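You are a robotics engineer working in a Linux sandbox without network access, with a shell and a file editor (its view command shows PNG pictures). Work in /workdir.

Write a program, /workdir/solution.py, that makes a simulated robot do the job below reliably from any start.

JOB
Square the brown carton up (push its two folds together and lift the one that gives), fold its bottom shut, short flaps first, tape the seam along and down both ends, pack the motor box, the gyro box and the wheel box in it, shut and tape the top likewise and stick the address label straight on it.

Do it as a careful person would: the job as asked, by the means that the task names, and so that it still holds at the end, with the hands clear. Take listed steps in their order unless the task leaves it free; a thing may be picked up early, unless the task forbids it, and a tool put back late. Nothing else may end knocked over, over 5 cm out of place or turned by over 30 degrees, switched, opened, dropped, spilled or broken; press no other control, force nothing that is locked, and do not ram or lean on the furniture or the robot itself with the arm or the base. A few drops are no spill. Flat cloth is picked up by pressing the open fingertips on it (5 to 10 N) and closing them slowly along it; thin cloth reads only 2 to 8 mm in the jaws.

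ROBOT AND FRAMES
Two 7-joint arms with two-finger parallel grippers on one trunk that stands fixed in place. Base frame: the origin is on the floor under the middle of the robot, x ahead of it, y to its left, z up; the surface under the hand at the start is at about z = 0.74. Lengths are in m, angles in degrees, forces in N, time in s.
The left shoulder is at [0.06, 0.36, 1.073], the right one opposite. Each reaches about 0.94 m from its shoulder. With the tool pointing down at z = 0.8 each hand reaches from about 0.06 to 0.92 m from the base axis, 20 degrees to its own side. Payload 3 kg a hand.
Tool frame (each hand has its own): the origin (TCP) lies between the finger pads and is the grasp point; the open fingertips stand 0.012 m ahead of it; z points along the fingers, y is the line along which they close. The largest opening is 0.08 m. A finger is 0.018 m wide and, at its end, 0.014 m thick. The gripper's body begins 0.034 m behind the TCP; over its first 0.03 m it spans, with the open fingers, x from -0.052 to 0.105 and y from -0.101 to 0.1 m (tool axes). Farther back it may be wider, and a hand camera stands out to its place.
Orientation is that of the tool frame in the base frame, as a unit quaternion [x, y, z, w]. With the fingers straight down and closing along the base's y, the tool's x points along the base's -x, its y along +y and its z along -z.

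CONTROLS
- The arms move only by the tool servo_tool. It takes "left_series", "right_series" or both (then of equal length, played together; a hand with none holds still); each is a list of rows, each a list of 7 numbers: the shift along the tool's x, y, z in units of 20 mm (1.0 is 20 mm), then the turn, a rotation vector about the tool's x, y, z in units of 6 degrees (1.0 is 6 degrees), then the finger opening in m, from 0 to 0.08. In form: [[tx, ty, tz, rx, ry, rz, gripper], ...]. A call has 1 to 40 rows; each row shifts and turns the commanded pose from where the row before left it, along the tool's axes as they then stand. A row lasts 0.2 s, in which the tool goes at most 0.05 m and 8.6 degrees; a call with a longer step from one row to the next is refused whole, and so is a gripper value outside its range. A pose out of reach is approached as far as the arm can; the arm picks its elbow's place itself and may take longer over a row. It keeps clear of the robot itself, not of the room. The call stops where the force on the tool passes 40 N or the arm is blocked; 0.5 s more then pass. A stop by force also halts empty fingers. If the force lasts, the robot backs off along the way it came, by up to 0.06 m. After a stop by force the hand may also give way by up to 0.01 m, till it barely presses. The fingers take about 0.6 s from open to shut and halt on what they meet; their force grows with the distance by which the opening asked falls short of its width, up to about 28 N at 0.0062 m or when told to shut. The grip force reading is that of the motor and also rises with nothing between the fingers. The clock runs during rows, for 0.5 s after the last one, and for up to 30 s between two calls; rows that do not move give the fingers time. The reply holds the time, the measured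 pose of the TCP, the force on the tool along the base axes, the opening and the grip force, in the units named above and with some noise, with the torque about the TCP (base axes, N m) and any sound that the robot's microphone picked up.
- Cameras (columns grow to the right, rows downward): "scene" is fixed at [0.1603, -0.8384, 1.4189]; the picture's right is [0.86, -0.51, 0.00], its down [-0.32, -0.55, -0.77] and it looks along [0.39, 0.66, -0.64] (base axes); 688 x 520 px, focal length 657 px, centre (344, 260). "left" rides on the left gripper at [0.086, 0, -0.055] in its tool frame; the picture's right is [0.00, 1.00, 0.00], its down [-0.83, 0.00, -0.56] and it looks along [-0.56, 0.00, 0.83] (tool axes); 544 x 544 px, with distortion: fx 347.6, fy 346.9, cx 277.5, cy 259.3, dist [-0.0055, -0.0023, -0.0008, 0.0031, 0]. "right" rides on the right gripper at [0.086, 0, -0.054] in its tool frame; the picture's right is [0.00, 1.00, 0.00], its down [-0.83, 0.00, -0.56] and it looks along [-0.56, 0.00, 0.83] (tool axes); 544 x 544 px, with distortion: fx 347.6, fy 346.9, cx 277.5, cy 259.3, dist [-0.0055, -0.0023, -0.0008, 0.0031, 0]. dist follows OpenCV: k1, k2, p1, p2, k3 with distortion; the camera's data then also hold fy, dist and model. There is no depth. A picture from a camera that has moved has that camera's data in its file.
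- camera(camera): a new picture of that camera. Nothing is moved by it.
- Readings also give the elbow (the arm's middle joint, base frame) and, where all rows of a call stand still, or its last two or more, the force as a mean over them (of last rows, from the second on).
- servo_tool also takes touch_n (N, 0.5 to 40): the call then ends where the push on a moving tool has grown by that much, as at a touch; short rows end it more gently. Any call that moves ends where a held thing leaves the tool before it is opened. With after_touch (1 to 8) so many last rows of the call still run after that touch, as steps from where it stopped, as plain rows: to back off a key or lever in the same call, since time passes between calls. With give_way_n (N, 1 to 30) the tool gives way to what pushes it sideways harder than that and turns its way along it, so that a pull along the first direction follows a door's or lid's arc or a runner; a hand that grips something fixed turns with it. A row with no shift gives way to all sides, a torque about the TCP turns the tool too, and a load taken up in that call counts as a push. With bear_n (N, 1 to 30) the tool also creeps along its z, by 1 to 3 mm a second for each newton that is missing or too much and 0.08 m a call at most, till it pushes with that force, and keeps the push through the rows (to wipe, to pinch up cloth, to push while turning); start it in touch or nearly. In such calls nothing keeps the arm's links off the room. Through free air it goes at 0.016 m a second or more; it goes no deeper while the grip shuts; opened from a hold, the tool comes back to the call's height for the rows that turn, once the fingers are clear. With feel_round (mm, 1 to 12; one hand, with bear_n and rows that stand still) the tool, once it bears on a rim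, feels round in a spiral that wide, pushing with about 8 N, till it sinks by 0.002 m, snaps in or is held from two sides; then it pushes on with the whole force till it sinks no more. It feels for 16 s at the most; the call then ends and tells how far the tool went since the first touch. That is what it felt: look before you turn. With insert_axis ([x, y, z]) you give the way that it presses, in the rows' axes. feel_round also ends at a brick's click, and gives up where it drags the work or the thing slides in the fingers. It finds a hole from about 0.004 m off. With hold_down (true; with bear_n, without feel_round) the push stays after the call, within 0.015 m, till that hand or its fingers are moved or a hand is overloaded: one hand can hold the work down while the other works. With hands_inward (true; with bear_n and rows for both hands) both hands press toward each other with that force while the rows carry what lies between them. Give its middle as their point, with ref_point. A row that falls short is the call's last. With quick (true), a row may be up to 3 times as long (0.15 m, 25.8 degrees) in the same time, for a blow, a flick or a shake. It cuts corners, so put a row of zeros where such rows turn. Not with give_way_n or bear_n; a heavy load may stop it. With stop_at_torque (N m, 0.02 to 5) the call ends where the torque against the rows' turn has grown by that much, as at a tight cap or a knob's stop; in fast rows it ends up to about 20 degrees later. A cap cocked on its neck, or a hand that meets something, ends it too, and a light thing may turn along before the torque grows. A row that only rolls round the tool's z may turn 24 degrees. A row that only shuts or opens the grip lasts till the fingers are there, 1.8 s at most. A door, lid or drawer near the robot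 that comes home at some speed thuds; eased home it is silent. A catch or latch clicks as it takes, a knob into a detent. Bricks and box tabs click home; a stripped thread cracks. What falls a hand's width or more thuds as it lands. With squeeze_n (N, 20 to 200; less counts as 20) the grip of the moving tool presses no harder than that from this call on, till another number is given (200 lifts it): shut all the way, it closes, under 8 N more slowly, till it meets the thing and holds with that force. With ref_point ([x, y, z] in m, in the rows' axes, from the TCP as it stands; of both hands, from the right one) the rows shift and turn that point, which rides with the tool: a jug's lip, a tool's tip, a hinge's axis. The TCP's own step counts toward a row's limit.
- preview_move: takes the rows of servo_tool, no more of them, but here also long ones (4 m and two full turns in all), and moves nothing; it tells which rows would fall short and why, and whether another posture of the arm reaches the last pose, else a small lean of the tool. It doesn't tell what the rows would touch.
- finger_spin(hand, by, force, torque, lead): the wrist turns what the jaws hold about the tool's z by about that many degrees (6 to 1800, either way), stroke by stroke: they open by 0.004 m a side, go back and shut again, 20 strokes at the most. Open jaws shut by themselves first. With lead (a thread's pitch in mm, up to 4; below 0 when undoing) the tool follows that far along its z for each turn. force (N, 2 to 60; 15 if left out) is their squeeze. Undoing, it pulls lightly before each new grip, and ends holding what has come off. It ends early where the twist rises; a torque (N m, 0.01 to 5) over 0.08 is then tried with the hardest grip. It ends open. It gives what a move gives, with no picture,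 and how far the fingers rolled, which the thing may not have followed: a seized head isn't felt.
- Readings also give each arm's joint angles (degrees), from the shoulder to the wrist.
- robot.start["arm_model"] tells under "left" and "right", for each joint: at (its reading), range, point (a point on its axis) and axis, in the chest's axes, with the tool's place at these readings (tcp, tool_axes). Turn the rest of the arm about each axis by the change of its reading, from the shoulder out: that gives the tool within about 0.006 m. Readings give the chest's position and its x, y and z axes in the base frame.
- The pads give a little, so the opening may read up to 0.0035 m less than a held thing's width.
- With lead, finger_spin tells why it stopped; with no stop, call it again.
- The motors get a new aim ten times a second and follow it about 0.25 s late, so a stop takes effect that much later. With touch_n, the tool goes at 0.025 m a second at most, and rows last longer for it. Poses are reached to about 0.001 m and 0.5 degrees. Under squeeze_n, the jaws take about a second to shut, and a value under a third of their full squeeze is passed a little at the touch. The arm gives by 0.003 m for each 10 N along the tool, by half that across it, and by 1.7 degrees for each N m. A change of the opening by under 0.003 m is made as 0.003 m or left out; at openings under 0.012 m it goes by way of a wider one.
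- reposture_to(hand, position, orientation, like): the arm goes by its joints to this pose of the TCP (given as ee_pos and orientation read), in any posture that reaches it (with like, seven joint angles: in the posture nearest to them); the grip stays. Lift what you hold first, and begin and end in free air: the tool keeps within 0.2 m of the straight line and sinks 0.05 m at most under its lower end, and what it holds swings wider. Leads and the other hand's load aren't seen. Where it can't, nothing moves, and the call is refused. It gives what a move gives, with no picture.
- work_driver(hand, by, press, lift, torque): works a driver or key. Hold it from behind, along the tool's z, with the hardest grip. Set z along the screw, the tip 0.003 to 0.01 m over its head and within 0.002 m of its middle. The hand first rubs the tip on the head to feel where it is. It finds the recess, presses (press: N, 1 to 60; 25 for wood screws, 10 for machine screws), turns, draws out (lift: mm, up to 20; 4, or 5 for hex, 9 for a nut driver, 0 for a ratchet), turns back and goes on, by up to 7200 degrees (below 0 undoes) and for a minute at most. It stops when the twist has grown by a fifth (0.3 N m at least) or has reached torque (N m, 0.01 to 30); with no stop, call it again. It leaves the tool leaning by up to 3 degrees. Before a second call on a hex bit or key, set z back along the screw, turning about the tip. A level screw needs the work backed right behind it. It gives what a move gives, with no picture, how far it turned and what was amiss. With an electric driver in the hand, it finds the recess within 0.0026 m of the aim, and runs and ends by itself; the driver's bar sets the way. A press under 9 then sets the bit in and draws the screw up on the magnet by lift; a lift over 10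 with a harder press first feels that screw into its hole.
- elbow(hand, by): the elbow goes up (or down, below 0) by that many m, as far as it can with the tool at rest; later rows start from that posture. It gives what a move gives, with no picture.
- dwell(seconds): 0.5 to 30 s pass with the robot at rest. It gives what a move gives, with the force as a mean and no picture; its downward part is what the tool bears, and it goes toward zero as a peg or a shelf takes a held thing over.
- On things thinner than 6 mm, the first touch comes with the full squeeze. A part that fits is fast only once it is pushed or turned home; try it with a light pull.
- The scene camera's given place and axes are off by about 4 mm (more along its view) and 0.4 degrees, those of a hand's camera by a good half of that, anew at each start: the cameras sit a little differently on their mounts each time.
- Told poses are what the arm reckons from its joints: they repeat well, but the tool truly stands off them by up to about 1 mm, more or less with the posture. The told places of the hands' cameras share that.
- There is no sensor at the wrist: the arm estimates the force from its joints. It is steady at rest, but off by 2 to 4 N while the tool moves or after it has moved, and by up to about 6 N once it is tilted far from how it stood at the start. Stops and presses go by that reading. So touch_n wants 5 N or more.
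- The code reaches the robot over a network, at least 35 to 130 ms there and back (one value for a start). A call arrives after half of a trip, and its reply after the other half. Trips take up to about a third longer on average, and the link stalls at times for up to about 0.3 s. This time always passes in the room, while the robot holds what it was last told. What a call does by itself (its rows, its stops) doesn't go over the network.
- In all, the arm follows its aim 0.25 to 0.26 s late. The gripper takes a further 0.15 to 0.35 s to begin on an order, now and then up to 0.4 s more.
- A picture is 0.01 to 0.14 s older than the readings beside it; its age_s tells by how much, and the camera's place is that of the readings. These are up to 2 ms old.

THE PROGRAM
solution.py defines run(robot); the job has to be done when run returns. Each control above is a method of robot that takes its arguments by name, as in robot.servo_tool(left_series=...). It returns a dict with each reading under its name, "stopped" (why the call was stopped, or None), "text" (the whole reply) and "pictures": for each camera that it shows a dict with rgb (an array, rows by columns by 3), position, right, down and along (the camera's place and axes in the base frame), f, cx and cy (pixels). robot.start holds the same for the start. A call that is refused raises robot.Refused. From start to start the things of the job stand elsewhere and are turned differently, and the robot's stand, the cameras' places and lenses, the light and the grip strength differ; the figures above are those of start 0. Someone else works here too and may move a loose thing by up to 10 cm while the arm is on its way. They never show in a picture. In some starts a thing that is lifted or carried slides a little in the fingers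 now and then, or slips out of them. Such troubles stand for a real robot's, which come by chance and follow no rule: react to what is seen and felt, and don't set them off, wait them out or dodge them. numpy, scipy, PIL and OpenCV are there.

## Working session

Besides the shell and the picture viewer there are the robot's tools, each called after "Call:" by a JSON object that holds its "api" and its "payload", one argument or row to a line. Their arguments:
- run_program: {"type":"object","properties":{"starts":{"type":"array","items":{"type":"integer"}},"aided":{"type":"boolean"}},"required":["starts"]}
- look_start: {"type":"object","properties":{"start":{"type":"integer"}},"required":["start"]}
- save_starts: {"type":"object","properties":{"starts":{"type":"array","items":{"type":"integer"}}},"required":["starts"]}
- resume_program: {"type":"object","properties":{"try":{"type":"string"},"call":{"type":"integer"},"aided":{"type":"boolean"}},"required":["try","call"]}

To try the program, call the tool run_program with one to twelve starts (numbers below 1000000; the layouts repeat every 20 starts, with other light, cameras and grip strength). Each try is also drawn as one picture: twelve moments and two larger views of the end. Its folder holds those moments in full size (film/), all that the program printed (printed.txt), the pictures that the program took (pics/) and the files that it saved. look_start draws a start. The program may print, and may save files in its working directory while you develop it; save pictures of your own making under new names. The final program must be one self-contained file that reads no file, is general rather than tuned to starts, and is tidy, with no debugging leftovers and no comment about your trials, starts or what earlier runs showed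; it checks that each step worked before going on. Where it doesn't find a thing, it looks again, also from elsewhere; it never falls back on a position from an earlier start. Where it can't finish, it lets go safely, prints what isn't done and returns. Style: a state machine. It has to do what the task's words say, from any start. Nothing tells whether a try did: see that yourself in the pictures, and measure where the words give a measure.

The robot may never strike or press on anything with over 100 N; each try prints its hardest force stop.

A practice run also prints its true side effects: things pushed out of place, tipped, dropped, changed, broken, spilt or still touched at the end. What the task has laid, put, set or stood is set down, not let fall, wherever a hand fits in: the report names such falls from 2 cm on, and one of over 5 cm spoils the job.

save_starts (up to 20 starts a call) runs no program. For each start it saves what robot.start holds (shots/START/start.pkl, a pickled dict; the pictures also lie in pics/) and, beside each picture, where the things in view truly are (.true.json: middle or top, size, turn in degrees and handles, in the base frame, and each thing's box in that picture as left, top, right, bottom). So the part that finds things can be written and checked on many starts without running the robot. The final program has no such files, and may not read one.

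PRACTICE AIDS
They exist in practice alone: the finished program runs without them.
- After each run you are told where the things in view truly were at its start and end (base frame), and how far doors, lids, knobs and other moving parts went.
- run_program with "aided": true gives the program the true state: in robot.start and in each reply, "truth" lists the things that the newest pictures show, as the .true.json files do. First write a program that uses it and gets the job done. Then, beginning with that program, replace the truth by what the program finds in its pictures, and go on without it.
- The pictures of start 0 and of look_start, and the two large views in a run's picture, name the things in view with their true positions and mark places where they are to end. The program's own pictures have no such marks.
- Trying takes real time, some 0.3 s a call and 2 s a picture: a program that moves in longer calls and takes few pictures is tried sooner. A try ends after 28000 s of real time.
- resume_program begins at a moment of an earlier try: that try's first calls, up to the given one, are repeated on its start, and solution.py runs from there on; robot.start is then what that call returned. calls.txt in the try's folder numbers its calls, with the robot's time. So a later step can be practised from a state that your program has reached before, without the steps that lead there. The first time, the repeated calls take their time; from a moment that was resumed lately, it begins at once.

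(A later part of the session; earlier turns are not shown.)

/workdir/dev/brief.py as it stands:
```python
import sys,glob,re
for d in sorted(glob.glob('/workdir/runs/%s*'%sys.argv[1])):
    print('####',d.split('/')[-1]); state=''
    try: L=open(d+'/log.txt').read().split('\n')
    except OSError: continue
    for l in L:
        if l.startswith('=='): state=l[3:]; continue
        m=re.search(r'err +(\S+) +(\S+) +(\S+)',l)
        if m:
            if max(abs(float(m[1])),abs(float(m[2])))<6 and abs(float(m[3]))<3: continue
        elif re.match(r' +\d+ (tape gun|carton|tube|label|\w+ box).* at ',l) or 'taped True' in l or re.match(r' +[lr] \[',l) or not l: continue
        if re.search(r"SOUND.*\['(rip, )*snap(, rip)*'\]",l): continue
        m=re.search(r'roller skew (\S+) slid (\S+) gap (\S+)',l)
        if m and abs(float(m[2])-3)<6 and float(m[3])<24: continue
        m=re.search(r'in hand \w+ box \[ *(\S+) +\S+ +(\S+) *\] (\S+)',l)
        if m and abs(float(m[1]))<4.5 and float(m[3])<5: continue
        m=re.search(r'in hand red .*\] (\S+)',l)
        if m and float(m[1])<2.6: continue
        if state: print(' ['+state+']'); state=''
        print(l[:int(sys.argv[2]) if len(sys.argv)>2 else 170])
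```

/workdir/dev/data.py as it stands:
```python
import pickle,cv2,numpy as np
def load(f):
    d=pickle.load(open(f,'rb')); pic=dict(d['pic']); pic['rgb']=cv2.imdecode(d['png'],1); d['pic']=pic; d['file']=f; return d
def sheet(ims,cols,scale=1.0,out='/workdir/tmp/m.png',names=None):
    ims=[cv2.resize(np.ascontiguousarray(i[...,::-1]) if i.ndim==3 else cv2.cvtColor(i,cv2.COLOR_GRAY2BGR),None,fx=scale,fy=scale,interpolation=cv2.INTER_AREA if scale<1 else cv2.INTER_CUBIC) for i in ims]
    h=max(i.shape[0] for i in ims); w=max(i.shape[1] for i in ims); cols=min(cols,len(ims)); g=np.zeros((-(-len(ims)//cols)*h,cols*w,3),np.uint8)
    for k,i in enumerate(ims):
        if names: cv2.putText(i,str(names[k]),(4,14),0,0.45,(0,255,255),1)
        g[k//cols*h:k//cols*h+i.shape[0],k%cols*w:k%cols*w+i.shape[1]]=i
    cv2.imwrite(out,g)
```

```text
truly, at the start (base frame, m): brown carton middle [0.524, -0.072, 0.742], turned -90.0 degrees; motor box middle [0.421, 0.07, 0.758], turned 76.0 degrees; brown carton inside top [0.485, -0.072, 0.811], turned -90.0 degrees; gyro box middle [0.385, 0.201, 0.753], turned 51.0 degrees; wheel box middle [0.554, 0.21, 0.755], turned -134.0 degrees; address label middle [0.647, 0.13, 0.815], turned -90.0 degrees; brown carton back top flap middle [0.603, -0.207, 0.75], turned to 0.0 degrees (shut 90.0, open 0.0); brown carton right top flap middle [0.599, -0.235, 0.744], turned to -0.0 degrees (shut 90.0, open 0.0); brown carton back wall middle [0.524, -0.207, 0.75], turned to 178.0 degrees (shut 90.0, open 0.0); brown carton front top flap middle [0.603, -0.072, 0.742], turned to 0.0 degrees (shut 90.0, open 0.0); brown carton left top flap middle [0.599, -0.045, 0.748], turned to 0.0 degrees (shut 90.0, open 0.0); brown carton right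 wall middle [0.524, -0.235, 0.744], turned to 2.0 degrees (shut 90.0, open 0.0); brown carton left wall middle [0.524, -0.045, 0.748], turned to 2.0 degrees (shut 90.0, open 0.0); label feeder middle [0.685, 0.13, 0.777], turned -90.0 degrees; brown carton back bottom flap middle [0.445, -0.207, 0.75], turned to 0.0 degrees (shut 90.0, open 0.0); brown carton right bottom flap middle [0.449, -0.235, 0.744], turned to -0.0 degrees (shut 90.0, open 0.0)
truly, at the end (base frame, m): brown carton middle [0.485, -0.085, 0.786], turned 21.0 degrees; address label middle [0.51, -0.117, 0.833], turned -69.0 degrees; new propeller middle [0.549, -0.56, 0.765], turned 0.0 degrees; red tape gun middle [0.547, -0.425, 0.769], turned 3.0 degrees; thick washer middle [0.454, -0.652, 0.751], turned 90.0 degrees; knurled nut middle [0.454, -0.704, 0.753], turned 90.0 degrees; spinner cone middle [0.454, -0.764, 0.771], turned 90.0 degrees; brown carton back top flap middle [0.526, -0.181, 0.831], turned to 89.8 degrees (shut 90.0, open 0.0); brown carton back wall middle [0.538, -0.213, 0.786], turned to 91.5 degrees (shut 90.0, open 0.0); brown carton front top flap middle [0.498, -0.117, 0.831], turned to 90.2 degrees (shut 90.0, open 0.0); brown carton left wall middle [0.421, -0.184, 0.786], turned to 88.5 degrees (shut 90.0, open 0.0)
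truly, parts that move: brown carton back top flap turns from 90 (shut) to 0 (open) degrees: 0 at the start, -84.5 to 90.4 on the way, 89.8 at the end; brown carton right top flap turns from 90 (shut) to 0 (open) degrees: -0 at the start, -0 to 101.9 on the way, 89.9 at the end; brown carton back wall turns from 90 (shut) to 0 (open) degrees: 178 at the start, 46.3 to 178 on the way, 91.5 at the end; brown carton front top flap turns from 90 (shut) to 0 (open) degrees: 0 at the start, -85.1 to 90.4 on the way, 90.2 at the end; brown carton left top flap turns from 90 (shut) to 0 (open) degrees: 0 at the start, 0 to 100 on the way, 89.9 at the end; brown carton right wall turns from 90 (shut) to 0 (open) degrees: 2 at the start, 2 to 133.7 on the way, 88.5 at the end; brown carton left wall turns from 90 (shut) to 0 (open) degrees: 2 at the start, 2 to 133.7 on the way, 88.5 at the end; brown carton back bottom flap turns from 90 (shut) to 0 (open) degrees: 0 at the start, -1.6 to 90.4 on the way, 90 at the end

start 226: the program ran to its end; ended at 1085 s after 528 calls; force stops 0; side effects: none; picture: runs/138_start226/film.png
truly, at the start (base frame, m): brown carton middle [0.498, -0.112, 0.742], turned -95.0 degrees; motor box middle [0.377, 0.095, 0.758], turned -157.0 degrees; brown carton inside top [0.46, -0.108, 0.811], turned -95.0 degrees; gyro box middle [0.496, 0.084, 0.753], turned 31.0 degrees; wheel box middle [0.512, 0.195, 0.755], turned -133.0 degrees; address label middle [0.63, 0.109, 0.815], turned -59.0 degrees; brown carton back top flap middle [0.564, -0.253, 0.75], turned to 0.0 degrees (shut 90.0, open 0.0); brown carton right top flap middle [0.558, -0.28, 0.744], turned to -0.0 degrees (shut 90.0, open 0.0); brown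 carton front top flap middle [0.577, -0.119, 0.742], turned to 0.0 degrees (shut 90.0, open 0.0); carton leaflet middle [0.874, -0.14, 0.873], turned -90.0 degrees; brown carton left top flap middle [0.576, -0.091, 0.748], turned to 0.0 degrees (shut 90.0, open 0.0); brown carton back wall middle [0.486, -0.246, 0.75], turned to 178.0 degrees (shut 90.0, open 0.0); brown carton right wall middle [0.483, -0.274, 0.744], turned to 2.0 degrees (shut 90.0, open 0.0); red tape gun middle [0.59, -0.449, 0.769], turned -9.0 degrees; brown carton left wall middle [0.501, -0.084, 0.748], turned to 2.0 degrees (shut 90.0, open 0.0); label feeder middle [0.663, 0.128, 0.777], turned -59.0 degrees
truly, at the end (base frame, m): brown carton middle [0.498, -0.103, 0.786], turned 18.0 degrees; address label middle [0.508, -0.141, 0.833], turned -71.0 degrees; new propeller middle [0.499, -0.56, 0.765], turned 0.0 degrees; thick washer middle [0.404, -0.652, 0.751], turned 90.0 degrees; red tape gun middle [0.577, -0.444, 0.769], turned -8.0 degrees; knurled nut middle [0.404, -0.704, 0.753], turned 90.0 degrees; label feeder middle [0.663, 0.128, 0.777], turned -59.0 degrees; spinner cone middle [0.404, -0.764, 0.771], turned 90.0 degrees; brown carton back top flap middle [0.532, -0.202, 0.831], turned to 89.9 degrees (shut 90.0, open 0.0); brown carton left top flap middle [0.46, -0.187, 0.827], turned to 89.8 degrees (shut 90.0, open 0.0); brown carton back wall middle [0.543, -0.234, 0.786], turned to 91.4 degrees (shut 90.0, open 0.0); brown carton left wall middle [0.428, -0.198, 0.786], turned to 88.6 degrees (shut 90.0, open 0.0)
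truly, parts that move: brown carton back top flap turns from 90 (shut) to 0 (open) degrees: 0 at the start, -84.1 to 90.4 on the way, 89.9 at the end; brown carton right top flap turns from 90 (shut) to 0 (open) degrees: -0 at the start, -0 to 101.8 on the way, 89.8 at the end; brown carton front top flap turns from 90 (shut) to 0 (open) degrees: 0 at the start, -83.7 to 90.4 on the way, 90.2 at the end; brown carton left top flap turns from 90 (shut) to 0 (open) degrees: 0 at the start, 0 to 99 on the way, 89.8 at the end; brown carton back wall turns from 90 (shut) to 0 (open) degrees: 178 at the start, 46.5 to 178 on the way, 91.4 at the end; brown carton right wall turns from 90 (shut) to 0 (open) degrees: 2 at the start, 2 to 133.5 on the way, 88.6 at the end; brown carton left wall turns from 90 (shut) to 0 (open) degrees: 2 at the start, 2 to 133.5 on the way, 88.6 at the end; brown carton back bottom flap turns from 90 (shut) to 0 (open) degrees: 0 at the start, -1.5 to 90.4 on the way, 90 at the end

start 227: the program ran to its end; ended at 997 s after 465 calls; force stops 0; side effects: none; picture: runs/138_start227/film.png
truly, at the start (base frame, m): brown carton middle [0.477, -0.15, 0.742], turned -34.0 degrees; motor box middle [0.399, 0.09, 0.758], turned -112.0 degrees; brown carton inside top [0.456, -0.182, 0.811], turned -34.0 degrees; gyro box middle [0.395, 0.19, 0.753], turned -49.0 degrees; wheel box middle [0.516, 0.189, 0.755], turned 9.0 degrees; address label middle [0.607, 0.17, 0.815], turned -90.0 degrees; label feeder middle [0.645, 0.17, 0.777], turned -90.0 degrees; red tape gun middle [0.508, -0.439, 0.769], turned 9.0 degrees; brown carton back bottom flap middle [0.546, -0.29, 0.75], turned to 0.0 degrees (shut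 90.0, open 0.0); brown carton right bottom flap middle [0.571, -0.302, 0.744], turned to -0.0 degrees (shut 90.0, open 0.0); brown carton back wall middle [0.59, -0.224, 0.75], turned to 178.0 degrees (shut 90.0, open 0.0); brown carton front bottom flap middle [0.433, -0.216, 0.742], turned to 0.0 degrees (shut 90.0, open 0.0); brown carton back top flap middle [0.633, -0.159, 0.75], turned to 0.0 degrees (shut 90.0, open 0.0); brown carton left bottom flap middle [0.413, -0.197, 0.748], turned to 0.0 degrees (shut 90.0, open 0.0); brown carton left top flap middle [0.496, -0.072, 0.748], turned to 0.0 degrees (shut 90.0, open 0.0); carton leaflet middle [0.856, -0.268, 0.873], turned -88.0 degrees
truly, at the end (base frame, m): brown carton middle [0.492, -0.083, 0.786], turned 21.0 degrees; address label middle [0.51, -0.114, 0.833], turned -68.0 degrees; new propeller middle [0.499, -0.56, 0.765], turned 0.0 degrees; red tape gun middle [0.497, -0.438, 0.769], turned 10.0 degrees; thick washer middle [0.404, -0.652, 0.751], turned 90.0 degrees; label feeder middle [0.645, 0.17, 0.777], turned -90.0 degrees; knurled nut middle [0.404, -0.704, 0.753], turned 90.0 degrees; spinner cone middle [0.404, -0.764, 0.771], turned 90.0 degrees; brown carton back top flap middle [0.533, -0.179, 0.831], turned to 89.9 degrees (shut 90.0, open 0.0); brown carton left top flap middle [0.46, -0.169, 0.827], turned to 89.8 degrees (shut 90.0, open 0.0); brown carton front top flap middle [0.505, -0.115, 0.831], turned to 90.2 degrees (shut 90.0, open 0.0); brown carton back wall middle [0.545, -0.211, 0.786], turned to 91.4 degrees (shut 90.0, open 0.0); brown carton left wall middle [0.428, -0.182, 0.786], turned to 88.6 degrees (shut 90.0, open 0.0)
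truly, parts that move: brown carton back bottom flap turns from 90 (shut) to 0 (open) degrees: 0 at the start, -1.5 to 90.5 on the way, 90 at the end; brown carton right bottom flap turns from 90 (shut) to 0 (open) degrees: -0 at the start, -0 to 156.3 on the way, 89.7 at the end; brown carton back wall turns from 90 (shut) to 0 (open) degrees: 178 at the start, 46.2 to 178 on the way, 91.4 at the end; brown carton front bottom flap turns from 90 (shut) to 0 (open) degrees: 0 at the start, 0 to 90.5 on the way, 90 at the end; brown carton back top flap turns from 90 (shut) to 0 (open) degrees: 0 at the start, -85.2 to 90.4 on the way, 89.9 at the end; brown carton left bottom flap turns from 90 (shut) to 0 (open) degrees: 0 at the start, 0 to 155.3 on the way, 89.7 at the end; brown carton left top flap turns from 90 (shut) to 0 (open) degrees: 0 at the start, 0 to 99.5 on the way, 89.8 at the end; brown carton front top flap turns from 90 (shut) to 0 (open) degrees: 0 at the start, -84.4 to 90.4 on the way, 90.2 at the end

start 228: the program ran to its end; ended at 875 s after 474 calls; force stops 0; side effects: none; picture: runs/138_start228/film.png
truly, at the start (base frame, m): motor box middle [0.57, -0.021, 0.758], turned -176.0 degrees; brown carton inside top [0.529, -0.168, 0.811], turned -94.0 degrees; gyro box middle [0.449, 0.086, 0.753], turned -58.0 degrees; wheel box middle [0.548, 0.073, 0.755], turned 148.0 degrees; address label middle [0.68, 0.056, 0.815], turned -82.0 degrees; brown carton back wall middle [0.557, -0.305, 0.75], turned to 178.0 degrees (shut 90.0, open 0.0); brown carton right wall middle [0.555, -0.333, 0.744], turned to 2.0 degrees (shut 90.0, open 0.0); brown carton back top flap middle [0.636, -0.312, 0.75], turned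 to 0.0 degrees (shut 90.0, open 0.0); brown carton right top flap middle [0.63, -0.339, 0.744], turned to -0.0 degrees (shut 90.0, open 0.0); label feeder middle [0.717, 0.061, 0.777], turned -82.0 degrees; brown carton back bottom flap middle [0.478, -0.299, 0.75], turned to 0.0 degrees (shut 90.0, open 0.0); brown carton right bottom flap middle [0.48, -0.327, 0.744], turned to -0.0 degrees (shut 90.0, open 0.0); red tape gun middle [0.586, -0.509, 0.769], turned 13.0 degrees; brown carton front top flap middle [0.647, -0.177, 0.742], turned to 0.0 degrees (shut 90.0, open 0.0); brown carton left wall middle [0.57, -0.143, 0.748], turned to 2.0 degrees (shut 90.0, open 0.0); brown carton left top flap middle [0.645, -0.149, 0.748], turned to 0.0 degrees (shut 90.0, open 0.0)
truly, at the end (base frame, m): brown carton middle [0.528, -0.161, 0.786], turned 9.0 degrees; motor box middle [0.495, -0.046, 0.758], turned 120.0 degrees; brown carton inside top [0.539, -0.23, 0.748], turned 9.0 degrees; gyro box middle [0.449, 0.086, 0.753], turned -58.0 degrees; wheel box middle [0.548, 0.073, 0.755], turned 148.0 degrees; address label middle [0.68, 0.056, 0.815], turned -82.0 degrees; brown carton back top flap middle [0.56, -0.323, 0.854], turned to -48.3 degrees (shut 90.0, open 0.0); brown carton left top flap middle [0.446, -0.245, 0.862], turned to -0.0 degrees (shut 90.0, open 0.0); red tape gun middle [0.592, -0.508, 0.769], turned 13.0 degrees; new propeller middle [0.549, -0.66, 0.765], turned 0.0 degrees; brown carton back wall middle [0.556, -0.297, 0.786], turned to 92.2 degrees (shut 90.0, open 0.0); thick washer middle [0.454, -0.752, 0.751], turned 90.0 degrees; brown carton left wall middle [0.446, -0.245, 0.786], turned to 87.8 degrees (shut 90.0, open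 0.0); brown carton right top flap middle [0.637, -0.213, 0.862], turned to -0.0 degrees (shut 90.0, open 0.0); knurled nut middle [0.454, -0.804, 0.753], turned 90.0 degrees; brown carton left bottom flap middle [0.48, -0.238, 0.746], turned to 91.1 degrees (shut 90.0, open 0.0)
truly, parts that move: brown carton back wall turns from 90 (shut) to 0 (open) degrees: 178 at the start, 45.7 to 178 on the way, 92.2 at the end; brown carton right wall turns from 90 (shut) to 0 (open) degrees: 2 at the start, 2 to 134.3 on the way, 87.8 at the end; brown carton back top flap turns from 90 (shut) to 0 (open) degrees: 0 at the start, -84.8 to 2.5 on the way, -48.3 at the end; brown carton right top flap turns from 90 (shut) to 0 (open) degrees: -0 at the start, -0 to -0 on the way, -0 at the end; brown carton back bottom flap turns from 90 (shut) to 0 (open) degrees: 0 at the start, -1.6 to 90.5 on the way, 90 at the end; brown carton right bottom flap turns from 90 (shut) to 0 (open) degrees: -0 at the start, -0 to 153.4 on the way, 90.4 at the end; brown carton front top flap turns from 90 (shut) to 0 (open) degrees: 0 at the start, -84.6 to 1.4 on the way, -48.1 at the end; brown carton left wall turns from 90 (shut) to 0 (open) degrees: 2 at the start, 2 to 134.3 on the way, 87.8 at the end

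start 229: the program ran to its end; ended at 1434 s after 734 calls; force stops 4, the hardest at 42 N; side effects: none; picture: runs/138_start229/film.png
truly, at the start (base frame, m): brown carton middle [0.391, -0.062, 0.742], turned -82.0 degrees; motor box middle [0.33, 0.179, 0.758], turned -30.0 degrees; brown carton inside top [0.353, -0.067, 0.811], turned -82.0 degrees; gyro box middle [0.378, 0.26, 0.753], turned 170.0 degrees; wheel box middle [0.455, 0.127, 0.755], turned 27.0 degrees; address label middle [0.579, 0.188, 0.815], turned -115.0 degrees; brown carton back top flap middle [0.487, -0.185, 0.75], turned to 0.0 degrees (shut 90.0, open 0.0); brown carton front top flap middle [0.469, -0.051, 0.742], turned to 0.0 degrees (shut 90.0, open 0.0); brown carton right top flap middle [0.487, -0.213, 0.744], turned to -0.0 degrees (shut 90.0, open 0.0); brown carton left top flap middle [0.462, -0.024, 0.748], turned to 0.0 degrees (shut 90.0, open 0.0); brown carton back wall middle [0.409, -0.195, 0.75], turned to 178.0 degrees (shut 90.0, open 0.0); brown carton right wall middle [0.412, -0.223, 0.744], turned to 2.0 degrees (shut 90.0, open 0.0); brown carton left wall middle [0.387, -0.034, 0.748], turned to 2.0 degrees (shut 90.0, open 0.0); brown carton back bottom flap middle [0.33, -0.206, 0.75], turned to 0.0 degrees (shut 90.0, open 0.0); red tape gun middle [0.54, -0.335, 0.769], turned 1.0 degrees; brown carton front bottom flap middle [0.312, -0.072, 0.742], turned to 0.0 degrees (shut 90.0, open 0.0)
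truly, at the end (base frame, m): brown carton middle [0.449, -0.002, 0.786], turned 24.0 degrees; address label middle [0.468, -0.03, 0.833], turned -66.0 degrees; new propeller middle [0.449, -0.51, 0.765], turned 0.0 degrees; thick washer middle [0.354, -0.602, 0.751], turned 90.0 degrees; label feeder middle [0.613, 0.172, 0.777], turned -115.0 degrees; knurled nut middle [0.354, -0.654, 0.753], turned 90.0 degrees; brown carton front top flap middle [0.463, -0.034, 0.831], turned to 90.0 degrees (shut 90.0, open 0.0); spinner cone middle [0.354, -0.714, 0.771], turned 90.0 degrees; brown carton right top flap middle [0.536, -0.04, 0.827], turned to 89.7 degrees (shut 90.0, open 0.0); red tape gun middle [0.561, -0.337, 0.769], turned -5.0 degrees; brown carton right wall middle [0.567, -0.026, 0.786], turned to 88.5 degrees (shut 90.0, open 0.0); brown carton left top flap middle [0.421, -0.09, 0.827], turned to 89.7 degrees (shut 90.0, open 0.0); brown carton back top flap middle [0.494, -0.096, 0.831], turned to 89.5 degrees (shut 90.0, open 0.0); broken propeller middle [0.671, -0.673, 0.745], turned -82.0 degrees
truly, parts that move: brown carton back top flap turns from 90 (shut) to 0 (open) degrees: 0 at the start, -84.2 to 90.4 on the way, 89.5 at the end; brown carton front top flap turns from 90 (shut) to 0 (open) degrees: 0 at the start, -84.2 to 90.4 on the way, 90 at the end; brown carton right top flap turns from 90 (shut) to 0 (open) degrees: -0 at the start, -0 to 100.9 on the way, 89.7 at the end; brown carton left top flap turns from 90 (shut) to 0 (open) degrees: 0 at the start, 0 to 104 on the way, 89.7 at the end; brown carton back wall turns from 90 (shut) to 0 (open) degrees: 178 at the start, 46.4 to 178 on the way, 91.5 at the end; brown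 carton right wall turns from 90 (shut) to 0 (open) degrees: 2 at the start, 2 to 133.6 on the way, 88.5 at the end; brown carton left wall turns from 90 (shut) to 0 (open) degrees: 2 at the start, 2 to 133.6 on the way, 88.5 at the end; brown carton back bottom flap turns from 90 (shut) to 0 (open) degrees: 0 at the start, -1.6 to 90.5 on the way, 90 at the end

start 230: the program ran to its end; ended at 1297 s after 653 calls; force stops 4, the hardest at 40 N; side effects: none; picture: runs/138_start230/film.png
truly, at the start (base frame, m): brown carton middle [0.54, -0.151, 0.742], turned -100.0 degrees; motor box middle [0.33, -0.038, 0.758], turned 9.0 degrees; brown carton inside top [0.502, -0.144, 0.811], turned -100.0 degrees; gyro box middle [0.334, 0.056, 0.753], turned 173.0 degrees; wheel box middle [0.422, 0.136, 0.755], turned -86.0 degrees; address label middle [0.576, 0.076, 0.815], turned -78.0 degrees; label feeder middle [0.613, 0.084, 0.777], turned -78.0 degrees; carton leaflet middle [0.779, -0.232, 0.873], turned -90.0 degrees; brown carton back top flap middle [0.594, -0.298, 0.75], turned to 0.0 degrees (shut 90.0, open 0.0); brown carton back wall middle [0.516, -0.284, 0.75], turned to 178.0 degrees (shut 90.0, open 0.0); brown carton right wall middle [0.511, -0.311, 0.744], turned to 2.0 degrees (shut 90.0, open 0.0); brown carton left bottom flap middle [0.471, -0.11, 0.748], turned to 0.0 degrees (shut 90.0, open 0.0); brown carton front top flap middle [0.618, -0.165, 0.742], turned to 0.0 degrees (shut 90.0, open 0.0); brown carton left wall middle [0.545, -0.124, 0.748], turned to 2.0 degrees (shut 90.0, open 0.0); brown carton back bottom flap middle [0.438, -0.27, 0.75], turned to 0.0 degrees (shut 90.0, open 0.0); brown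 carton left top flap middle [0.619, -0.137, 0.748], turned to 0.0 degrees (shut 90.0, open 0.0)
truly, at the end (base frame, m): brown carton middle [0.438, -0.053, 0.786], turned 19.0 degrees; address label middle [0.453, -0.088, 0.833], turned -70.0 degrees; red tape gun middle [0.479, -0.455, 0.769], turned 12.0 degrees; new propeller middle [0.449, -0.61, 0.765], turned 0.0 degrees; label feeder middle [0.613, 0.084, 0.777], turned -78.0 degrees; thick washer middle [0.354, -0.702, 0.751], turned 90.0 degrees; brown carton front top flap middle [0.45, -0.086, 0.831], turned to 90.2 degrees (shut 90.0, open 0.0); knurled nut middle [0.354, -0.754, 0.753], turned 90.0 degrees; brown carton right top flap middle [0.522, -0.098, 0.827], turned to 89.9 degrees (shut 90.0, open 0.0); spinner cone middle [0.354, -0.814, 0.771], turned 90.0 degrees; brown carton back top flap middle [0.476, -0.151, 0.831], turned to 89.9 degrees (shut 90.0, open 0.0); brown carton back wall middle [0.487, -0.183, 0.786], turned to 91.6 degrees (shut 90.0, open 0.0)
truly, parts that move: brown carton back top flap turns from 90 (shut) to 0 (open) degrees: 0 at the start, -85.4 to 90.4 on the way, 89.9 at the end; brown carton back wall turns from 90 (shut) to 0 (open) degrees: 178 at the start, 46.2 to 178 on the way, 91.6 at the end; brown carton right wall turns from 90 (shut) to 0 (open) degrees: 2 at the start, 2 to 133.8 on the way, 88.4 at the end; brown carton left bottom flap turns from 90 (shut) to 0 (open) degrees: 0 at the start, 0 to 156.9 on the way, 89.7 at the end; brown carton front top flap turns from 90 (shut) to 0 (open) degrees: 0 at the start, -84.1 to 90.4 on the way, 90.2 at the end; brown carton left wall turns from 90 (shut) to 0 (open) degrees: 2 at the start, 2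 to 133.8 on the way, 88.4 at the end; brown carton back bottom flap turns from 90 (shut) to 0 (open) degrees: 0 at the start, -1.6 to 90.4 on the way, 90 at the end; brown carton left top flap turns from 90 (shut) to 0 (open) degrees: 0 at the start, 0 to 103.8 on the way, 89.9 at the end

start 231: the program ran to its end; ended at 1093 s after 528 calls; force stops 0; side effects: none; picture: runs/138_start231/film.png
truly, at the start (base frame, m): brown carton middle [0.424, -0.122, 0.742], turned -90.0 degrees; motor box middle [0.583, -0.055, 0.758], turned -111.0 degrees; brown carton inside top [0.385, -0.122, 0.811], turned -90.0 degrees; gyro box middle [0.323, 0.13, 0.753], turned 126.0 degrees; wheel box middle [0.467, 0.164, 0.755], turned 139.0 degrees; address label middle [0.547, 0.08, 0.815], turned -90.0 degrees; brown carton back wall middle [0.424, -0.257, 0.75], turned to 178.0 degrees (shut 90.0, open 0.0); brown carton right wall middle [0.424, -0.285, 0.744], turned to 2.0 degrees (shut 90.0, open 0.0); brown carton back top flap middle [0.503, -0.257, 0.75], turned to 0.0 degrees (shut 90.0, open 0.0); brown carton right top flap middle [0.499, -0.285, 0.744], turned to -0.0 degrees (shut 90.0, open 0.0); brown carton back bottom flap middle [0.345, -0.257, 0.75], turned to 0.0 degrees (shut 90.0, open 0.0); brown carton right bottom flap middle [0.349, -0.285, 0.744], turned to -0.0 degrees (shut 90.0, open 0.0); brown carton front top flap middle [0.503, -0.122, 0.742], turned to 0.0 degrees (shut 90.0, open 0.0); red tape gun middle [0.453, -0.476, 0.769], turned 2.0 degrees; brown carton left wall middle [0.424, -0.095, 0.748], turned to 2.0 degrees (shut 90.0, open 0.0); label feeder middle [0.585, 0.08, 0.777], turned -90.0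 degrees
truly, at the end (base frame, m): brown carton middle [0.477, -0.132, 0.786], turned 17.0 degrees; address label middle [0.486, -0.169, 0.833], turned -72.0 degrees; red tape gun middle [0.446, -0.473, 0.769], turned 2.0 degrees; new propeller middle [0.449, -0.61, 0.765], turned 0.0 degrees; label feeder middle [0.585, 0.08, 0.777], turned -90.0 degrees; thick washer middle [0.354, -0.702, 0.751], turned 90.0 degrees; brown carton back top flap middle [0.511, -0.231, 0.831], turned to 89.9 degrees (shut 90.0, open 0.0); brown carton left top flap middle [0.439, -0.216, 0.827], turned to 89.9 degrees (shut 90.0, open 0.0); brown carton back wall middle [0.521, -0.264, 0.786], turned to 91.4 degrees (shut 90.0, open 0.0); knurled nut middle [0.354, -0.754, 0.753], turned 90.0 degrees; brown carton left wall middle [0.407, -0.227, 0.786], turned to 88.6 degrees (shut 90.0, open 0.0); spinner cone middle [0.354, -0.814, 0.771], turned 90.0 degrees; brown carton front top flap middle [0.487, -0.165, 0.831], turned to 90.2 degrees (shut 90.0, open 0.0); brown carton right top flap middle [0.559, -0.18, 0.827], turned to 89.9 degrees (shut 90.0, open 0.0)
truly, parts that move: brown carton back wall turns from 90 (shut) to 0 (open) degrees: 178 at the start, 45.9 to 178 on the way, 91.4 at the end; brown carton right wall turns from 90 (shut) to 0 (open) degrees: 2 at the start, 2 to 134.1 on the way, 88.6 at the end; brown carton back top flap turns from 90 (shut) to 0 (open) degrees: 0 at the start, -84.5 to 90.4 on the way, 89.9 at the end; brown carton right top flap turns from 90 (shut) to 0 (open) degrees: -0 at the start, -0 to 101.7 on the way, 89.9 at the end; brown carton back bottom flap turns from 90 (shut) to 0 (open) degrees: 0 at the start, -1.6 to 90.4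 on the way, 90 at the end; brown carton right bottom flap turns from 90 (shut) to 0 (open) degrees: -0 at the start, -0 to 150.6 on the way, 89.7 at the end; brown carton front top flap turns from 90 (shut) to 0 (open) degrees: 0 at the start, -83.7 to 90.4 on the way, 90.2 at the end; brown carton left wall turns from 90 (shut) to 0 (open) degrees: 2 at the start, 2 to 134.1 on the way, 88.6 at the end

start 232: the program ran to its end; ended at 1028 s after 478 calls; force stops 1, the hardest at 40 N; side effects: none; picture: runs/138_start232/film.png
truly, at the start (base frame, m): brown carton middle [0.401, -0.149, 0.742], turned -94.0 degrees; motor box middle [0.374, 0.034, 0.758], turned 130.0 degrees; brown carton inside top [0.362, -0.146, 0.811], turned -94.0 degrees; gyro box middle [0.375, 0.146, 0.753], turned 137.0 degrees; wheel box middle [0.479, 0.035, 0.755], turned -137.0 degrees; address label middle [0.621, 0.048, 0.815], turned -94.0 degrees; brown carton back top flap middle [0.47, -0.289, 0.75], turned to 0.0 degrees (shut 90.0, open 0.0); brown carton right top flap middle [0.464, -0.317, 0.744], turned to -0.0 degrees (shut 90.0, open 0.0); brown carton back wall middle [0.391, -0.284, 0.75], turned to 178.0 degrees (shut 90.0, open 0.0); brown carton right wall middle [0.389, -0.311, 0.744], turned to 2.0 degrees (shut 90.0, open 0.0); label feeder middle [0.659, 0.045, 0.777], turned -94.0 degrees; red tape gun middle [0.551, -0.476, 0.769], turned -9.0 degrees; brown carton back bottom flap middle [0.312, -0.278, 0.75], turned to 0.0 degrees (shut 90.0, open 0.0); brown carton front top flap middle [0.48, -0.155, 0.742], turned to 0.0 degrees (shut 90.0, open 0.0); brown carton right bottom flap middle [0.314, -0.306, 0.744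], turned to -0.0 degrees (shut 90.0, open 0.0); brown carton left top flap middle [0.478, -0.127, 0.748], turned to 0.0 degrees (shut 90.0, open 0.0)
truly, at the end (base frame, m): brown carton middle [0.476, -0.083, 0.786], turned 19.0 degrees; address label middle [0.483, -0.12, 0.833], turned -71.0 degrees; new propeller middle [0.499, -0.61, 0.765], turned 0.0 degrees; red tape gun middle [0.549, -0.473, 0.769], turned -8.0 degrees; thick washer middle [0.404, -0.702, 0.751], turned 90.0 degrees; knurled nut middle [0.404, -0.754, 0.753], turned 90.0 degrees; label feeder middle [0.659, 0.045, 0.777], turned -94.0 degrees; brown carton back top flap middle [0.514, -0.18, 0.831], turned to 89.9 degrees (shut 90.0, open 0.0); spinner cone middle [0.404, -0.814, 0.771], turned 90.0 degrees; brown carton left top flap middle [0.441, -0.168, 0.827], turned to 89.9 degrees (shut 90.0, open 0.0); brown carton back wall middle [0.525, -0.213, 0.786], turned to 91.4 degrees (shut 90.0, open 0.0); brown carton front top flap middle [0.488, -0.115, 0.831], turned to 90.2 degrees (shut 90.0, open 0.0)
truly, parts that move: brown carton back top flap turns from 90 (shut) to 0 (open) degrees: 0 at the start, -83.8 to 90.4 on the way, 89.9 at the end; brown carton right top flap turns from 90 (shut) to 0 (open) degrees: -0 at the start, -0 to 102 on the way, 89.9 at the end; brown carton back wall turns from 90 (shut) to 0 (open) degrees: 178 at the start, 46.8 to 178 on the way, 91.4 at the end; brown carton right wall turns from 90 (shut) to 0 (open) degrees: 2 at the start, 2 to 133.2 on the way, 88.6 at the end; brown carton back bottom flap turns from 90 (shut) to 0 (open) degrees: 0 at the start, -1.6 to 90.4 on the way, 90 at the end; brown carton front top flap turns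 from 90 (shut) to 0 (open) degrees: 0 at the start, -83.8 to 90.4 on the way, 90.2 at the end; brown carton right bottom flap turns from 90 (shut) to 0 (open) degrees: -0 at the start, -0 to 152.9 on the way, 89.7 at the end; brown carton left top flap turns from 90 (shut) to 0 (open) degrees: 0 at the start, 0 to 100.2 on the way, 89.9 at the end

start 233: the program ran to its end; ended at 1413 s after 690 calls; force stops 1, the hardest at 40 N; side effects: none; picture: runs/138_start233/film.png
truly, at the start (base frame, m): brown carton middle [0.519, -0.193, 0.742], turned -117.0 degrees; motor box middle [0.322, -0.079, 0.758], turned -124.0 degrees; brown carton inside top [0.485, -0.175, 0.811], turned -117.0 degrees; gyro box middle [0.306, 0.072, 0.753], turned 11.0 degrees; wheel box middle [0.467, 0.066, 0.755], turned -70.0 degrees; address label middle [0.584, 0.052, 0.815], turned -103.0 degrees; label feeder middle [0.621, 0.043, 0.777], turned -103.0 degrees; brown carton back top flap middle [0.528, -0.349, 0.75], turned to 0.0 degrees (shut 90.0, open 0.0); brown carton right top flap middle [0.512, -0.372, 0.744], turned to -0.0 degrees (shut 90.0, open 0.0); carton leaflet middle [0.803, -0.317, 0.873], turned -92.0 degrees; brown carton back wall middle [0.457, -0.313, 0.75], turned to 178.0 degrees (shut 90.0, open 0.0); red tape gun middle [0.49, -0.524, 0.769], turned -9.0 degrees; brown carton right wall middle [0.445, -0.337, 0.744], turned to 2.0 degrees (shut 90.0, open 0.0); brown carton front top flap middle [0.59, -0.229, 0.742], turned to 0.0 degrees (shut 90.0, open 0.0); brown carton left top flap middle [0.599, -0.203, 0.748], turned to 0.0 degrees (shut 90.0, open 0.0); brown carton left wall middle [0.532, -0.168,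 0.748], turned to 2.0 degrees (shut 90.0, open 0.0)
truly, at the end (base frame, m): brown carton middle [0.454, -0.101, 0.786], turned 23.0 degrees; address label middle [0.467, -0.135, 0.833], turned -67.0 degrees; red tape gun middle [0.491, -0.527, 0.769], turned -9.0 degrees; new propeller middle [0.449, -0.66, 0.765], turned 0.0 degrees; label feeder middle [0.621, 0.043, 0.777], turned -103.0 degrees; thick washer middle [0.354, -0.752, 0.751], turned 90.0 degrees; brown carton back top flap middle [0.497, -0.196, 0.831], turned to 89.9 degrees (shut 90.0, open 0.0); brown carton left top flap middle [0.424, -0.188, 0.827], turned to 89.9 degrees (shut 90.0, open 0.0); brown carton back wall middle [0.51, -0.228, 0.786], turned to 91.5 degrees (shut 90.0, open 0.0); yellow video lead middle [0.63, 0.425, 0.743]; brown carton left wall middle [0.393, -0.202, 0.786], turned to 88.5 degrees (shut 90.0, open 0.0); knurled nut middle [0.354, -0.804, 0.753], turned 90.0 degrees; brown carton front top flap middle [0.467, -0.133, 0.831], turned to 90.2 degrees (shut 90.0, open 0.0)
truly, parts that move: brown carton back top flap turns from 90 (shut) to 0 (open) degrees: 0 at the start, -85.3 to 90.4 on the way, 89.9 at the end; brown carton right top flap turns from 90 (shut) to 0 (open) degrees: -0 at the start, -0 to 102.4 on the way, 89.9 at the end; brown carton back wall turns from 90 (shut) to 0 (open) degrees: 178 at the start, 46.1 to 178 on the way, 91.5 at the end; brown carton right wall turns from 90 (shut) to 0 (open) degrees: 2 at the start, 2 to 133.9 on the way, 88.5 at the end; brown carton front top flap turns from 90 (shut) to 0 (open) degrees: 0 at the start, -84.8 to 90.4 on the way, 90.2 at the end; brown carton left top flap turns from 90 (shut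) to 0 (open) degrees: 0 at the start, 0 to 103.8 on the way, 89.9 at the end; brown carton left wall turns from 90 (shut) to 0 (open) degrees: 2 at the start, 2 to 133.9 on the way, 88.5 at the end; brown carton back bottom flap turns from 90 (shut) to 0 (open) degrees: 0 at the start, -1.6 to 90.4 on the way, 90 at the end
```

```bash
cd /workdir && python3 dev/brief.py 138_start224 210 | grep -v "^ *[0-9]* t=" | tail -40; python3 dev/brief.py 138_start228 210 | grep -v "^ *[0-9]* t=" | tail -50
```

```text
tape: a thing has slipped out of the fingers
 [put_gun_back call 171 t=365]
   175 fit_shape: the tape gun was not found q0.00
put_gun_back: the tape gun was not found
 [find_gun call 179 t=377]
   190 fit_shape: the tape gun was not found q-0.22
   190 fit_shape: the tape gun was not found q-0.19
   190 fit_shape: the tape gun was not found q-0.16
   190 fit_shape: the tape gun was not found q-0.18
   190 fit_shape: the tape gun was not found q-0.17
find_gun: the tape gun was not found
 [find_gun call 194 t=394]
   205 fit_shape: the tape gun was not found q-0.05
   205 fit_shape: the tape gun was not found q0.08
   205 fit_shape: the tape gun was not found q0.11
   205 fit_shape: the tape gun was not found q-0.01
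   205 fit_shape: the tape gun was not found q0.11
find_gun: the tape gun was not found
 [find_gun call 209 t=411]
   220 fit_shape: the tape gun was not found q-0.22
   220 fit_shape: the tape gun was not found q-0.19
   220 fit_shape: the tape gun was not found q-0.18
   220 fit_shape: the tape gun was not found q-0.17
   220 fit_shape: the tape gun was not found q-0.17
find_gun: the tape gun was not found
 [find_gun call 224 t=428]
   235 fit_shape: the tape gun was not found q-0.22
   235 fit_shape: the tape gun was not found q-0.19
   235 fit_shape: the tape gun was not found q-0.17
   235 fit_shape: the tape gun was not found q-0.19
   235 fit_shape: the tape gun was not found q-0.17
find_gun: the tape gun was not found
 [find_gun call 239 t=444]
   251 fit_shape: the tape gun was not found q-0.05
   251 fit_shape: the tape gun was not found q0.07
   251 fit_shape: the tape gun was not found q0.11
   251 fit_shape: the tape gun was not found q-0.02
   251 fit_shape: the tape gun was not found q0.10
find_gun: the tape gun was not found
end 255 463.9 not done: ['tape the bottom', 'pack the motor box', 'pack the gyro box', 'pack the wheel box', 'fold the top shut', 'tape the top', 'stick the label on']
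#### 138_start228
 [place_flat call 38 t=68]
   44 carton at 0.571 -0.242 -90 err   2.1   7.9   3.8 q0.88
 [tape call 174 t=375]
   roller skew 0 slid 5.2 gap 28.0
 [put_gun_back call 201 t=437]
   gun in hand [-12.   1.  -1.] [-12.  -0.  -0.]
 [pack call 253 t=556]
   STOP 268 stopped in row 14 (left hand): the held thing left the tool; the commanded pose is now the measured one
   SOUND 268 ['thud']
pack: a thing has slipped out of the fingers
 [find_box call 273 t=585]
   283 fit_shape: the motor box was not found q0.97
   FOUND 1 [ 0.4947 -0.0479  0.764 ] 118 true [0.495, -0.046, 0.758] 120.0 0
 [pack call 305 t=630]
   317 motor box at 0.493 -0.043 112 err   3.5   0.8  -7.8 q0.78
pack: the motor box was missed
 [find_box call 326 t=662]
   335 fit_shape: the motor box was not found q0.96
   FOUND 1 [ 0.4949 -0.0478  0.764 ] 120 true [0.495, -0.046, 0.758] 120.0 0
 [pack call 358 t=706]
   370 motor box at 0.493 -0.044 112 err   2.9   1.0  -7.6 q0.79
pack: the motor box was missed
 [find_box call 379 t=736]
   389 fit_shape: the motor box was not found q0.97
   FOUND 1 [ 0.4951 -0.048   0.764 ] 117 true [0.495, -0.046, 0.758] 120.0 0
 [pack call 411 t=782]
   423 motor box at 0.494 -0.044 132 err   2.3  -0.4  12.1 q0.78
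pack: the motor box has moved
 [find_box call 427 t=805]
   436 fit_shape: the motor box was not found q0.96
   FOUND 1 [ 0.4955 -0.0483  0.764 ] 118 true [0.495, -0.046, 0.758] 120.0 0
 [pack call 458 t=849]
   470 motor box at 0.495 -0.044 132 err   2.2  -0.7  11.9 q0.78
pack: the motor box has moved
end 474 874.7 not done: ['pack the motor box', 'pack the gyro box', 'pack the wheel box', 'fold the top shut', 'tape the top', 'stick the label on']
```

```bash
cd /workdir && grep -n "" runs/138_start224/log.txt | sed -n '/take_gun/,/find_gun call 194/p' | cut -c1-230 | head -40; ls runs/138_start224/film runs/138_start224/pics | head -80 | tr '\n' ' '; cat dev/show.py | head -20; cat dev/pics.py
```

```text
34:== take_gun call 154 t=332
35:   157 tape gun at 0.622 -0.480 16 err  -0.7  -0.0  -0.1 q0.92
36:   160 tape gun at 0.623 -0.479 16 err   0.9   0.9  -0.3 q0.84
37:== tape call 164 t=351
38:      r [grip force] 39.8
39:   STOP 166 stopped in row 7 (right hand): the held thing left the tool; the commanded pose is now the measured one
40:   SOUND 166 ['thud']
41:tape: a thing has slipped out of the fingers
42:  170 t=364  l[0.494 -0.185 0.917] F[-3 1 5] g60.1 j4=112| r[0.740 -0.124 1.126] F[-1 -0 3] g0.0 j4=76|  bbf=86.5 btf=2 fbf=86.7 lbf=92.8 ltf=1.8 lw=87.1 rbf=91.2 | C [0.542, -0.102, 0.853] yaw -167.0 tilt 90
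43:      l [ 44  29   5 112 -41  12  49] elbow [0.22 0.2  1.31]
44:      r [-20  45  33  76  66  88  76] elbow [ 0.33 -0.41  1.25]
45:== put_gun_back call 171 t=365
46:   175 fit_shape: the tape gun was not found q0.00
47:put_gun_back: the tape gun was not found
48:  178 t=375  l[0.440 0.239 1.077] F[-1 2 -1] g60.0 j4=145| r[0.671 -0.430 1.075] F[-1 -1 0] g80.0 j4=90|  bbf=53.2 fbf=53.2 lbf=92.8 ltf=1.8 lw=87.2 rbf=91.2 | C [0.543, -0.103, 0.853] yaw -168.0 tilt 90
49:      l [ 14 -26   3 145   2  62  16] elbow [-0.01  0.37  1.39]
50:      r [-21  20  18  90  -7  83  -2] elbow [ 0.24 -0.4   1.34]
51:== find_gun call 179 t=377
52:   190 carton at 0.554 -0.171 13 flaps 90 90 90 90 (93 91 53 53) err  -0.7   0.6   1.4 sh 87.2 q0.81
53:   190 fit_shape: the tape gun was not found q-0.22
54:   190 fit_shape: the tape gun was not found q-0.19
55:   190 fit_shape: the tape gun was not found q-0.16
56:   190 fit_shape: the tape gun was not found q-0.18
57:   190 fit_shape: the tape gun was not found q-0.17
58:find_gun: the tape gun was not found
59:  193 t=389  l[0.441 0.239 1.077] F[-0 -0 0] g80.0 j4=144| r[0.440 -0.521 1.079] F[-2 -2 0] g80.0 j4=142|  bbf=53.2 fbf=53.2 lbf=92.8 rbf=91.2 rw=87.2 | C [0.543, -0.103, 0.853] yaw -168.0 tilt 90
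60:      l [ 15 -26   2 144   1  62  17] elbow [-0.01  0.37  1.39]
61:      r [-31 -24   7 142   3  62 -26] elbow [ 0.02 -0.32  1.4 ]
62:== find_gun call 194 t=394
runs/138_start224/film: 00_0s.png 01_32s.png 02_60s.png 03_87s.png 04_117s.png 05_152s.png 06_180s.png 07_228s.png 08_290s.png 09_364s.png 10_410s.png 11_464s.png  runs/138_start224/pics: 000_left.json 000_left.png 000_right.json 000_right.png 000_scene.json 000_scene.png 004_left.json 004_left.png 007_right.json 007_right.png 010_left.json 010_left.png 012_right.json 012_right.png 019_left.json 019_left.png 027_left.json 027_left.png 035_right.json 035_right.png 039_right.json 039_right.png 049_right.json 049_right.png 054_left.json 054_left.png 056_right.json 056_right.png 081_left.json 081_left.png 083_right.json 083_right.png 101_left.json 101_left.png 103_right.json 103_right.png 124_left.json 124_left.png 126_right.json 126_right.png 139_left.json 139_left.png 141_right.json 141_right.png 158_left.json 158_left.png 161_right.json 161_right.png 175_left.json 175_left.png 177_right.json 177_right.png 186_right.json 186_right.png 190_right.json 190_right.png 193_right.json 193_right.png 203_scene.json 203_scene.png 204_left.json 204_left.png 205_right.json 205_right.png 210_right.json import sys,glob; sys.path.insert(0,'/workdir/dev')
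from data import load,sheet
run,cols,scale=sys.argv[1],int(sys.argv[2]),float(sys.argv[3]); fs=[]
for a in sys.argv[4:]:
    r=run
    if ':' in a: r,a=a.split(':')
    fs+=sorted(glob.glob('/workdir/runs/%s*/data/%s*.pkl'%(r,('%03d_'%int(a)) if a.isdigit() else '*'+a)))
sheet([load(f)['pic']['rgb'] for f in fs],cols,scale,names=[f.split('/')[-3][-2:]+' '+f.split('/')[-1][:-4] for f in fs])
import sys,glob,cv2,numpy as np
run,cols,scale=sys.argv[1],int(sys.argv[2]),float(sys.argv[3]); fs=[]
for a in sys.argv[4:]:
    fs+=sorted(glob.glob('/workdir/runs/%s/pics/%s*.png'%(run,a)) or glob.glob('/workdir/runs/%s/%s*.png'%(run,a)))
ims=[cv2.resize(cv2.imread(f),None,fx=scale,fy=scale,interpolation=cv2.INTER_AREA) for f in fs]
h=max(i.shape[0] for i in ims); w=max(i.shape[1] for i in ims); cols=min(cols,len(ims)); g=np.zeros((-(-len(ims)//cols)*h,cols*w,3),np.uint8)
for k,(i,f) in enumerate(zip(ims,fs)):
    cv2.putText(i,f.split('/')[-1][:-4],(4,14),0,0.45,(0,255,255),1); g[k//cols*h:k//cols*h+i.shape[0],k%cols*w:k%cols*w+i.shape[1]]=i
cv2.imwrite('/workdir/tmp/m.png',g)
```

```bash
cd /workdir && sed -n '/^def find_likeliest/,/^def find_table/p' src/d_eyes.py | head -120; grep -n "^def \|^class " src/d_eyes.py
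```

```text
def find_likeliest(views, shapes, xs, ys):
    """The key of the shape that suits the views best, and its pose."""
    found = {}
    for key, shape in shapes.items():
        with suppress(Unseen):
            found[key] = find(views, shape, xs, ys)
    if not found:
        raise Unseen(shape.name)
    return max(found.items(), key=lambda entry: agreement(views, placed(entry[1], shapes[entry[0]].layers))[0])


WORK_X, WORK_Y = (0.2, 0.9), (-0.55, 0.15)


def find_flat(views):
    """The flat carton, its x toward the fold that is farther from the slits in its upper layer."""
    flat = find(views, FLAT, WORK_X, WORK_Y)

    def slit(pose):
        points = plane(np.linspace(-0.04, -0.021, 20), np.r_[-0.1:-0.055:10j, 0.055:0.1:10j], 0.01)
        profiles = np.array([view.sample(view.bright, pose(points)) for view in views])
        return mean_seen(np.ptp(profiles, axis=1).ravel())

    return max((flat, flat @ twist(Z, 180)), key=slit) @ place(-0.003, 0, 0)


def find_table(views):
4:def bridged(image, reach):
30:def table_tones(tones, rgb):
40:class View:
121:def find_mount_error(views):
134:def plane(xs, ys, z=0.0):
139:def mosaic(views, image, xs, ys, z):
144:def mean_seen(images):
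149:def spots(views, colour, z, radius, xs, ys, count=3):
165:def agreement(views, layers):
172:def fit(views, model, guesses, steps):
184:class Shape(NamedTuple):
204:def feeder_layers(label):
214:def placed(frame, layers):
218:def box_shape(name, size, floor=TABLE):
222:def fallen_gun_shape(rest):
233:def fit_shape(views, shape, marks, yaws):
248:def find(views, shape, xs, ys):
254:def find_near(views, shape, pose, within=0.13):
259:def find_again(views, shape, pose, within=0.012):
266:def find_likeliest(views, shapes, xs, ys):
280:def find_flat(views):
292:def find_table(views):
306:def find_leaflet(views, front):
323:def find_label(views, feeder):
343:def carton_shape(depth, shear, flaps):
355:def find_tube(views, guess):
370:def find_carton(views, guess, flaps):
399:def find_in_carton(views, name, carton):
407:def find_slip(view, colour, body, ways):
421:def find_gun_grip(view):
428:def tape_shows(views, face, xs):
439:def is_taped(views, carton):
```

```bash
cd /workdir && python3 dev/pics.py 138_start224 2 1.0 film/08 film/09 film/10 film/11 && cp tmp/m.png tmp/m1.png && ls runs/138_start228/data | tr '\n' ' ' | cut -c1-1500
```

```text
004_survey_left.pkl 006_survey_right.pkl 009_survey_left.pkl 011_survey_right.pkl 016_make_room_left.pkl 023_make_room_left.pkl 027_make_room_left.pkl 034_make_room_left.pkl 041_place_flat_right.pkl 044_place_flat_right.pkl 052_place_flat_right.pkl 056_square_up_left.pkl 058_square_up_right.pkl 076_place_tube_left.pkl 078_place_tube_right.pkl 092_place_tube_left.pkl 094_place_tube_right.pkl 111_turn_to_bench_left.pkl 113_turn_to_bench_right.pkl 124_turn_to_bench_left.pkl 126_turn_to_bench_right.pkl 140_fold_long_flaps_left.pkl 142_fold_long_flaps_right.pkl 154_hold_shut_left.pkl 156_hold_shut_right.pkl 163_hold_shut_right.pkl 167_take_gun_right.pkl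 170_take_gun_right.pkl 178_tape_right.pkl 204_put_gun_back_right.pkl 213_put_gun_back_right.pkl 217_check_tape_left.pkl 219_check_tape_right.pkl 222_check_tape_left.pkl 224_check_tape_right.pkl 244_splay_left.pkl 246_splay_right.pkl 256_pack_left.pkl 258_pack_right.pkl 262_pack_left.pkl 265_pack_left.pkl 276_find_box_left.pkl 278_find_box_right.pkl 283_find_box_right.pkl 286_find_box_left.pkl 288_find_box_right.pkl 291_find_box_left.pkl 293_find_box_right.pkl 297_find_box_left.pkl 300_find_box_left.pkl 303_find_box_left.pkl 308_pack_left.pkl 310_pack_right.pkl 314_pack_left.pkl 317_pack_left.pkl 329_find_box_left.pkl 331_find_box_right.pkl 335_find_box_right.pkl 338_find_box_left.pkl 340_find_box_right.pkl 343_find_box_left.pkl 345_find_box_right.pkl 350_find_box_left.pkl 353_find_box_left.pkl 356_find_box_left.pkl 361_pack_left.pk
```

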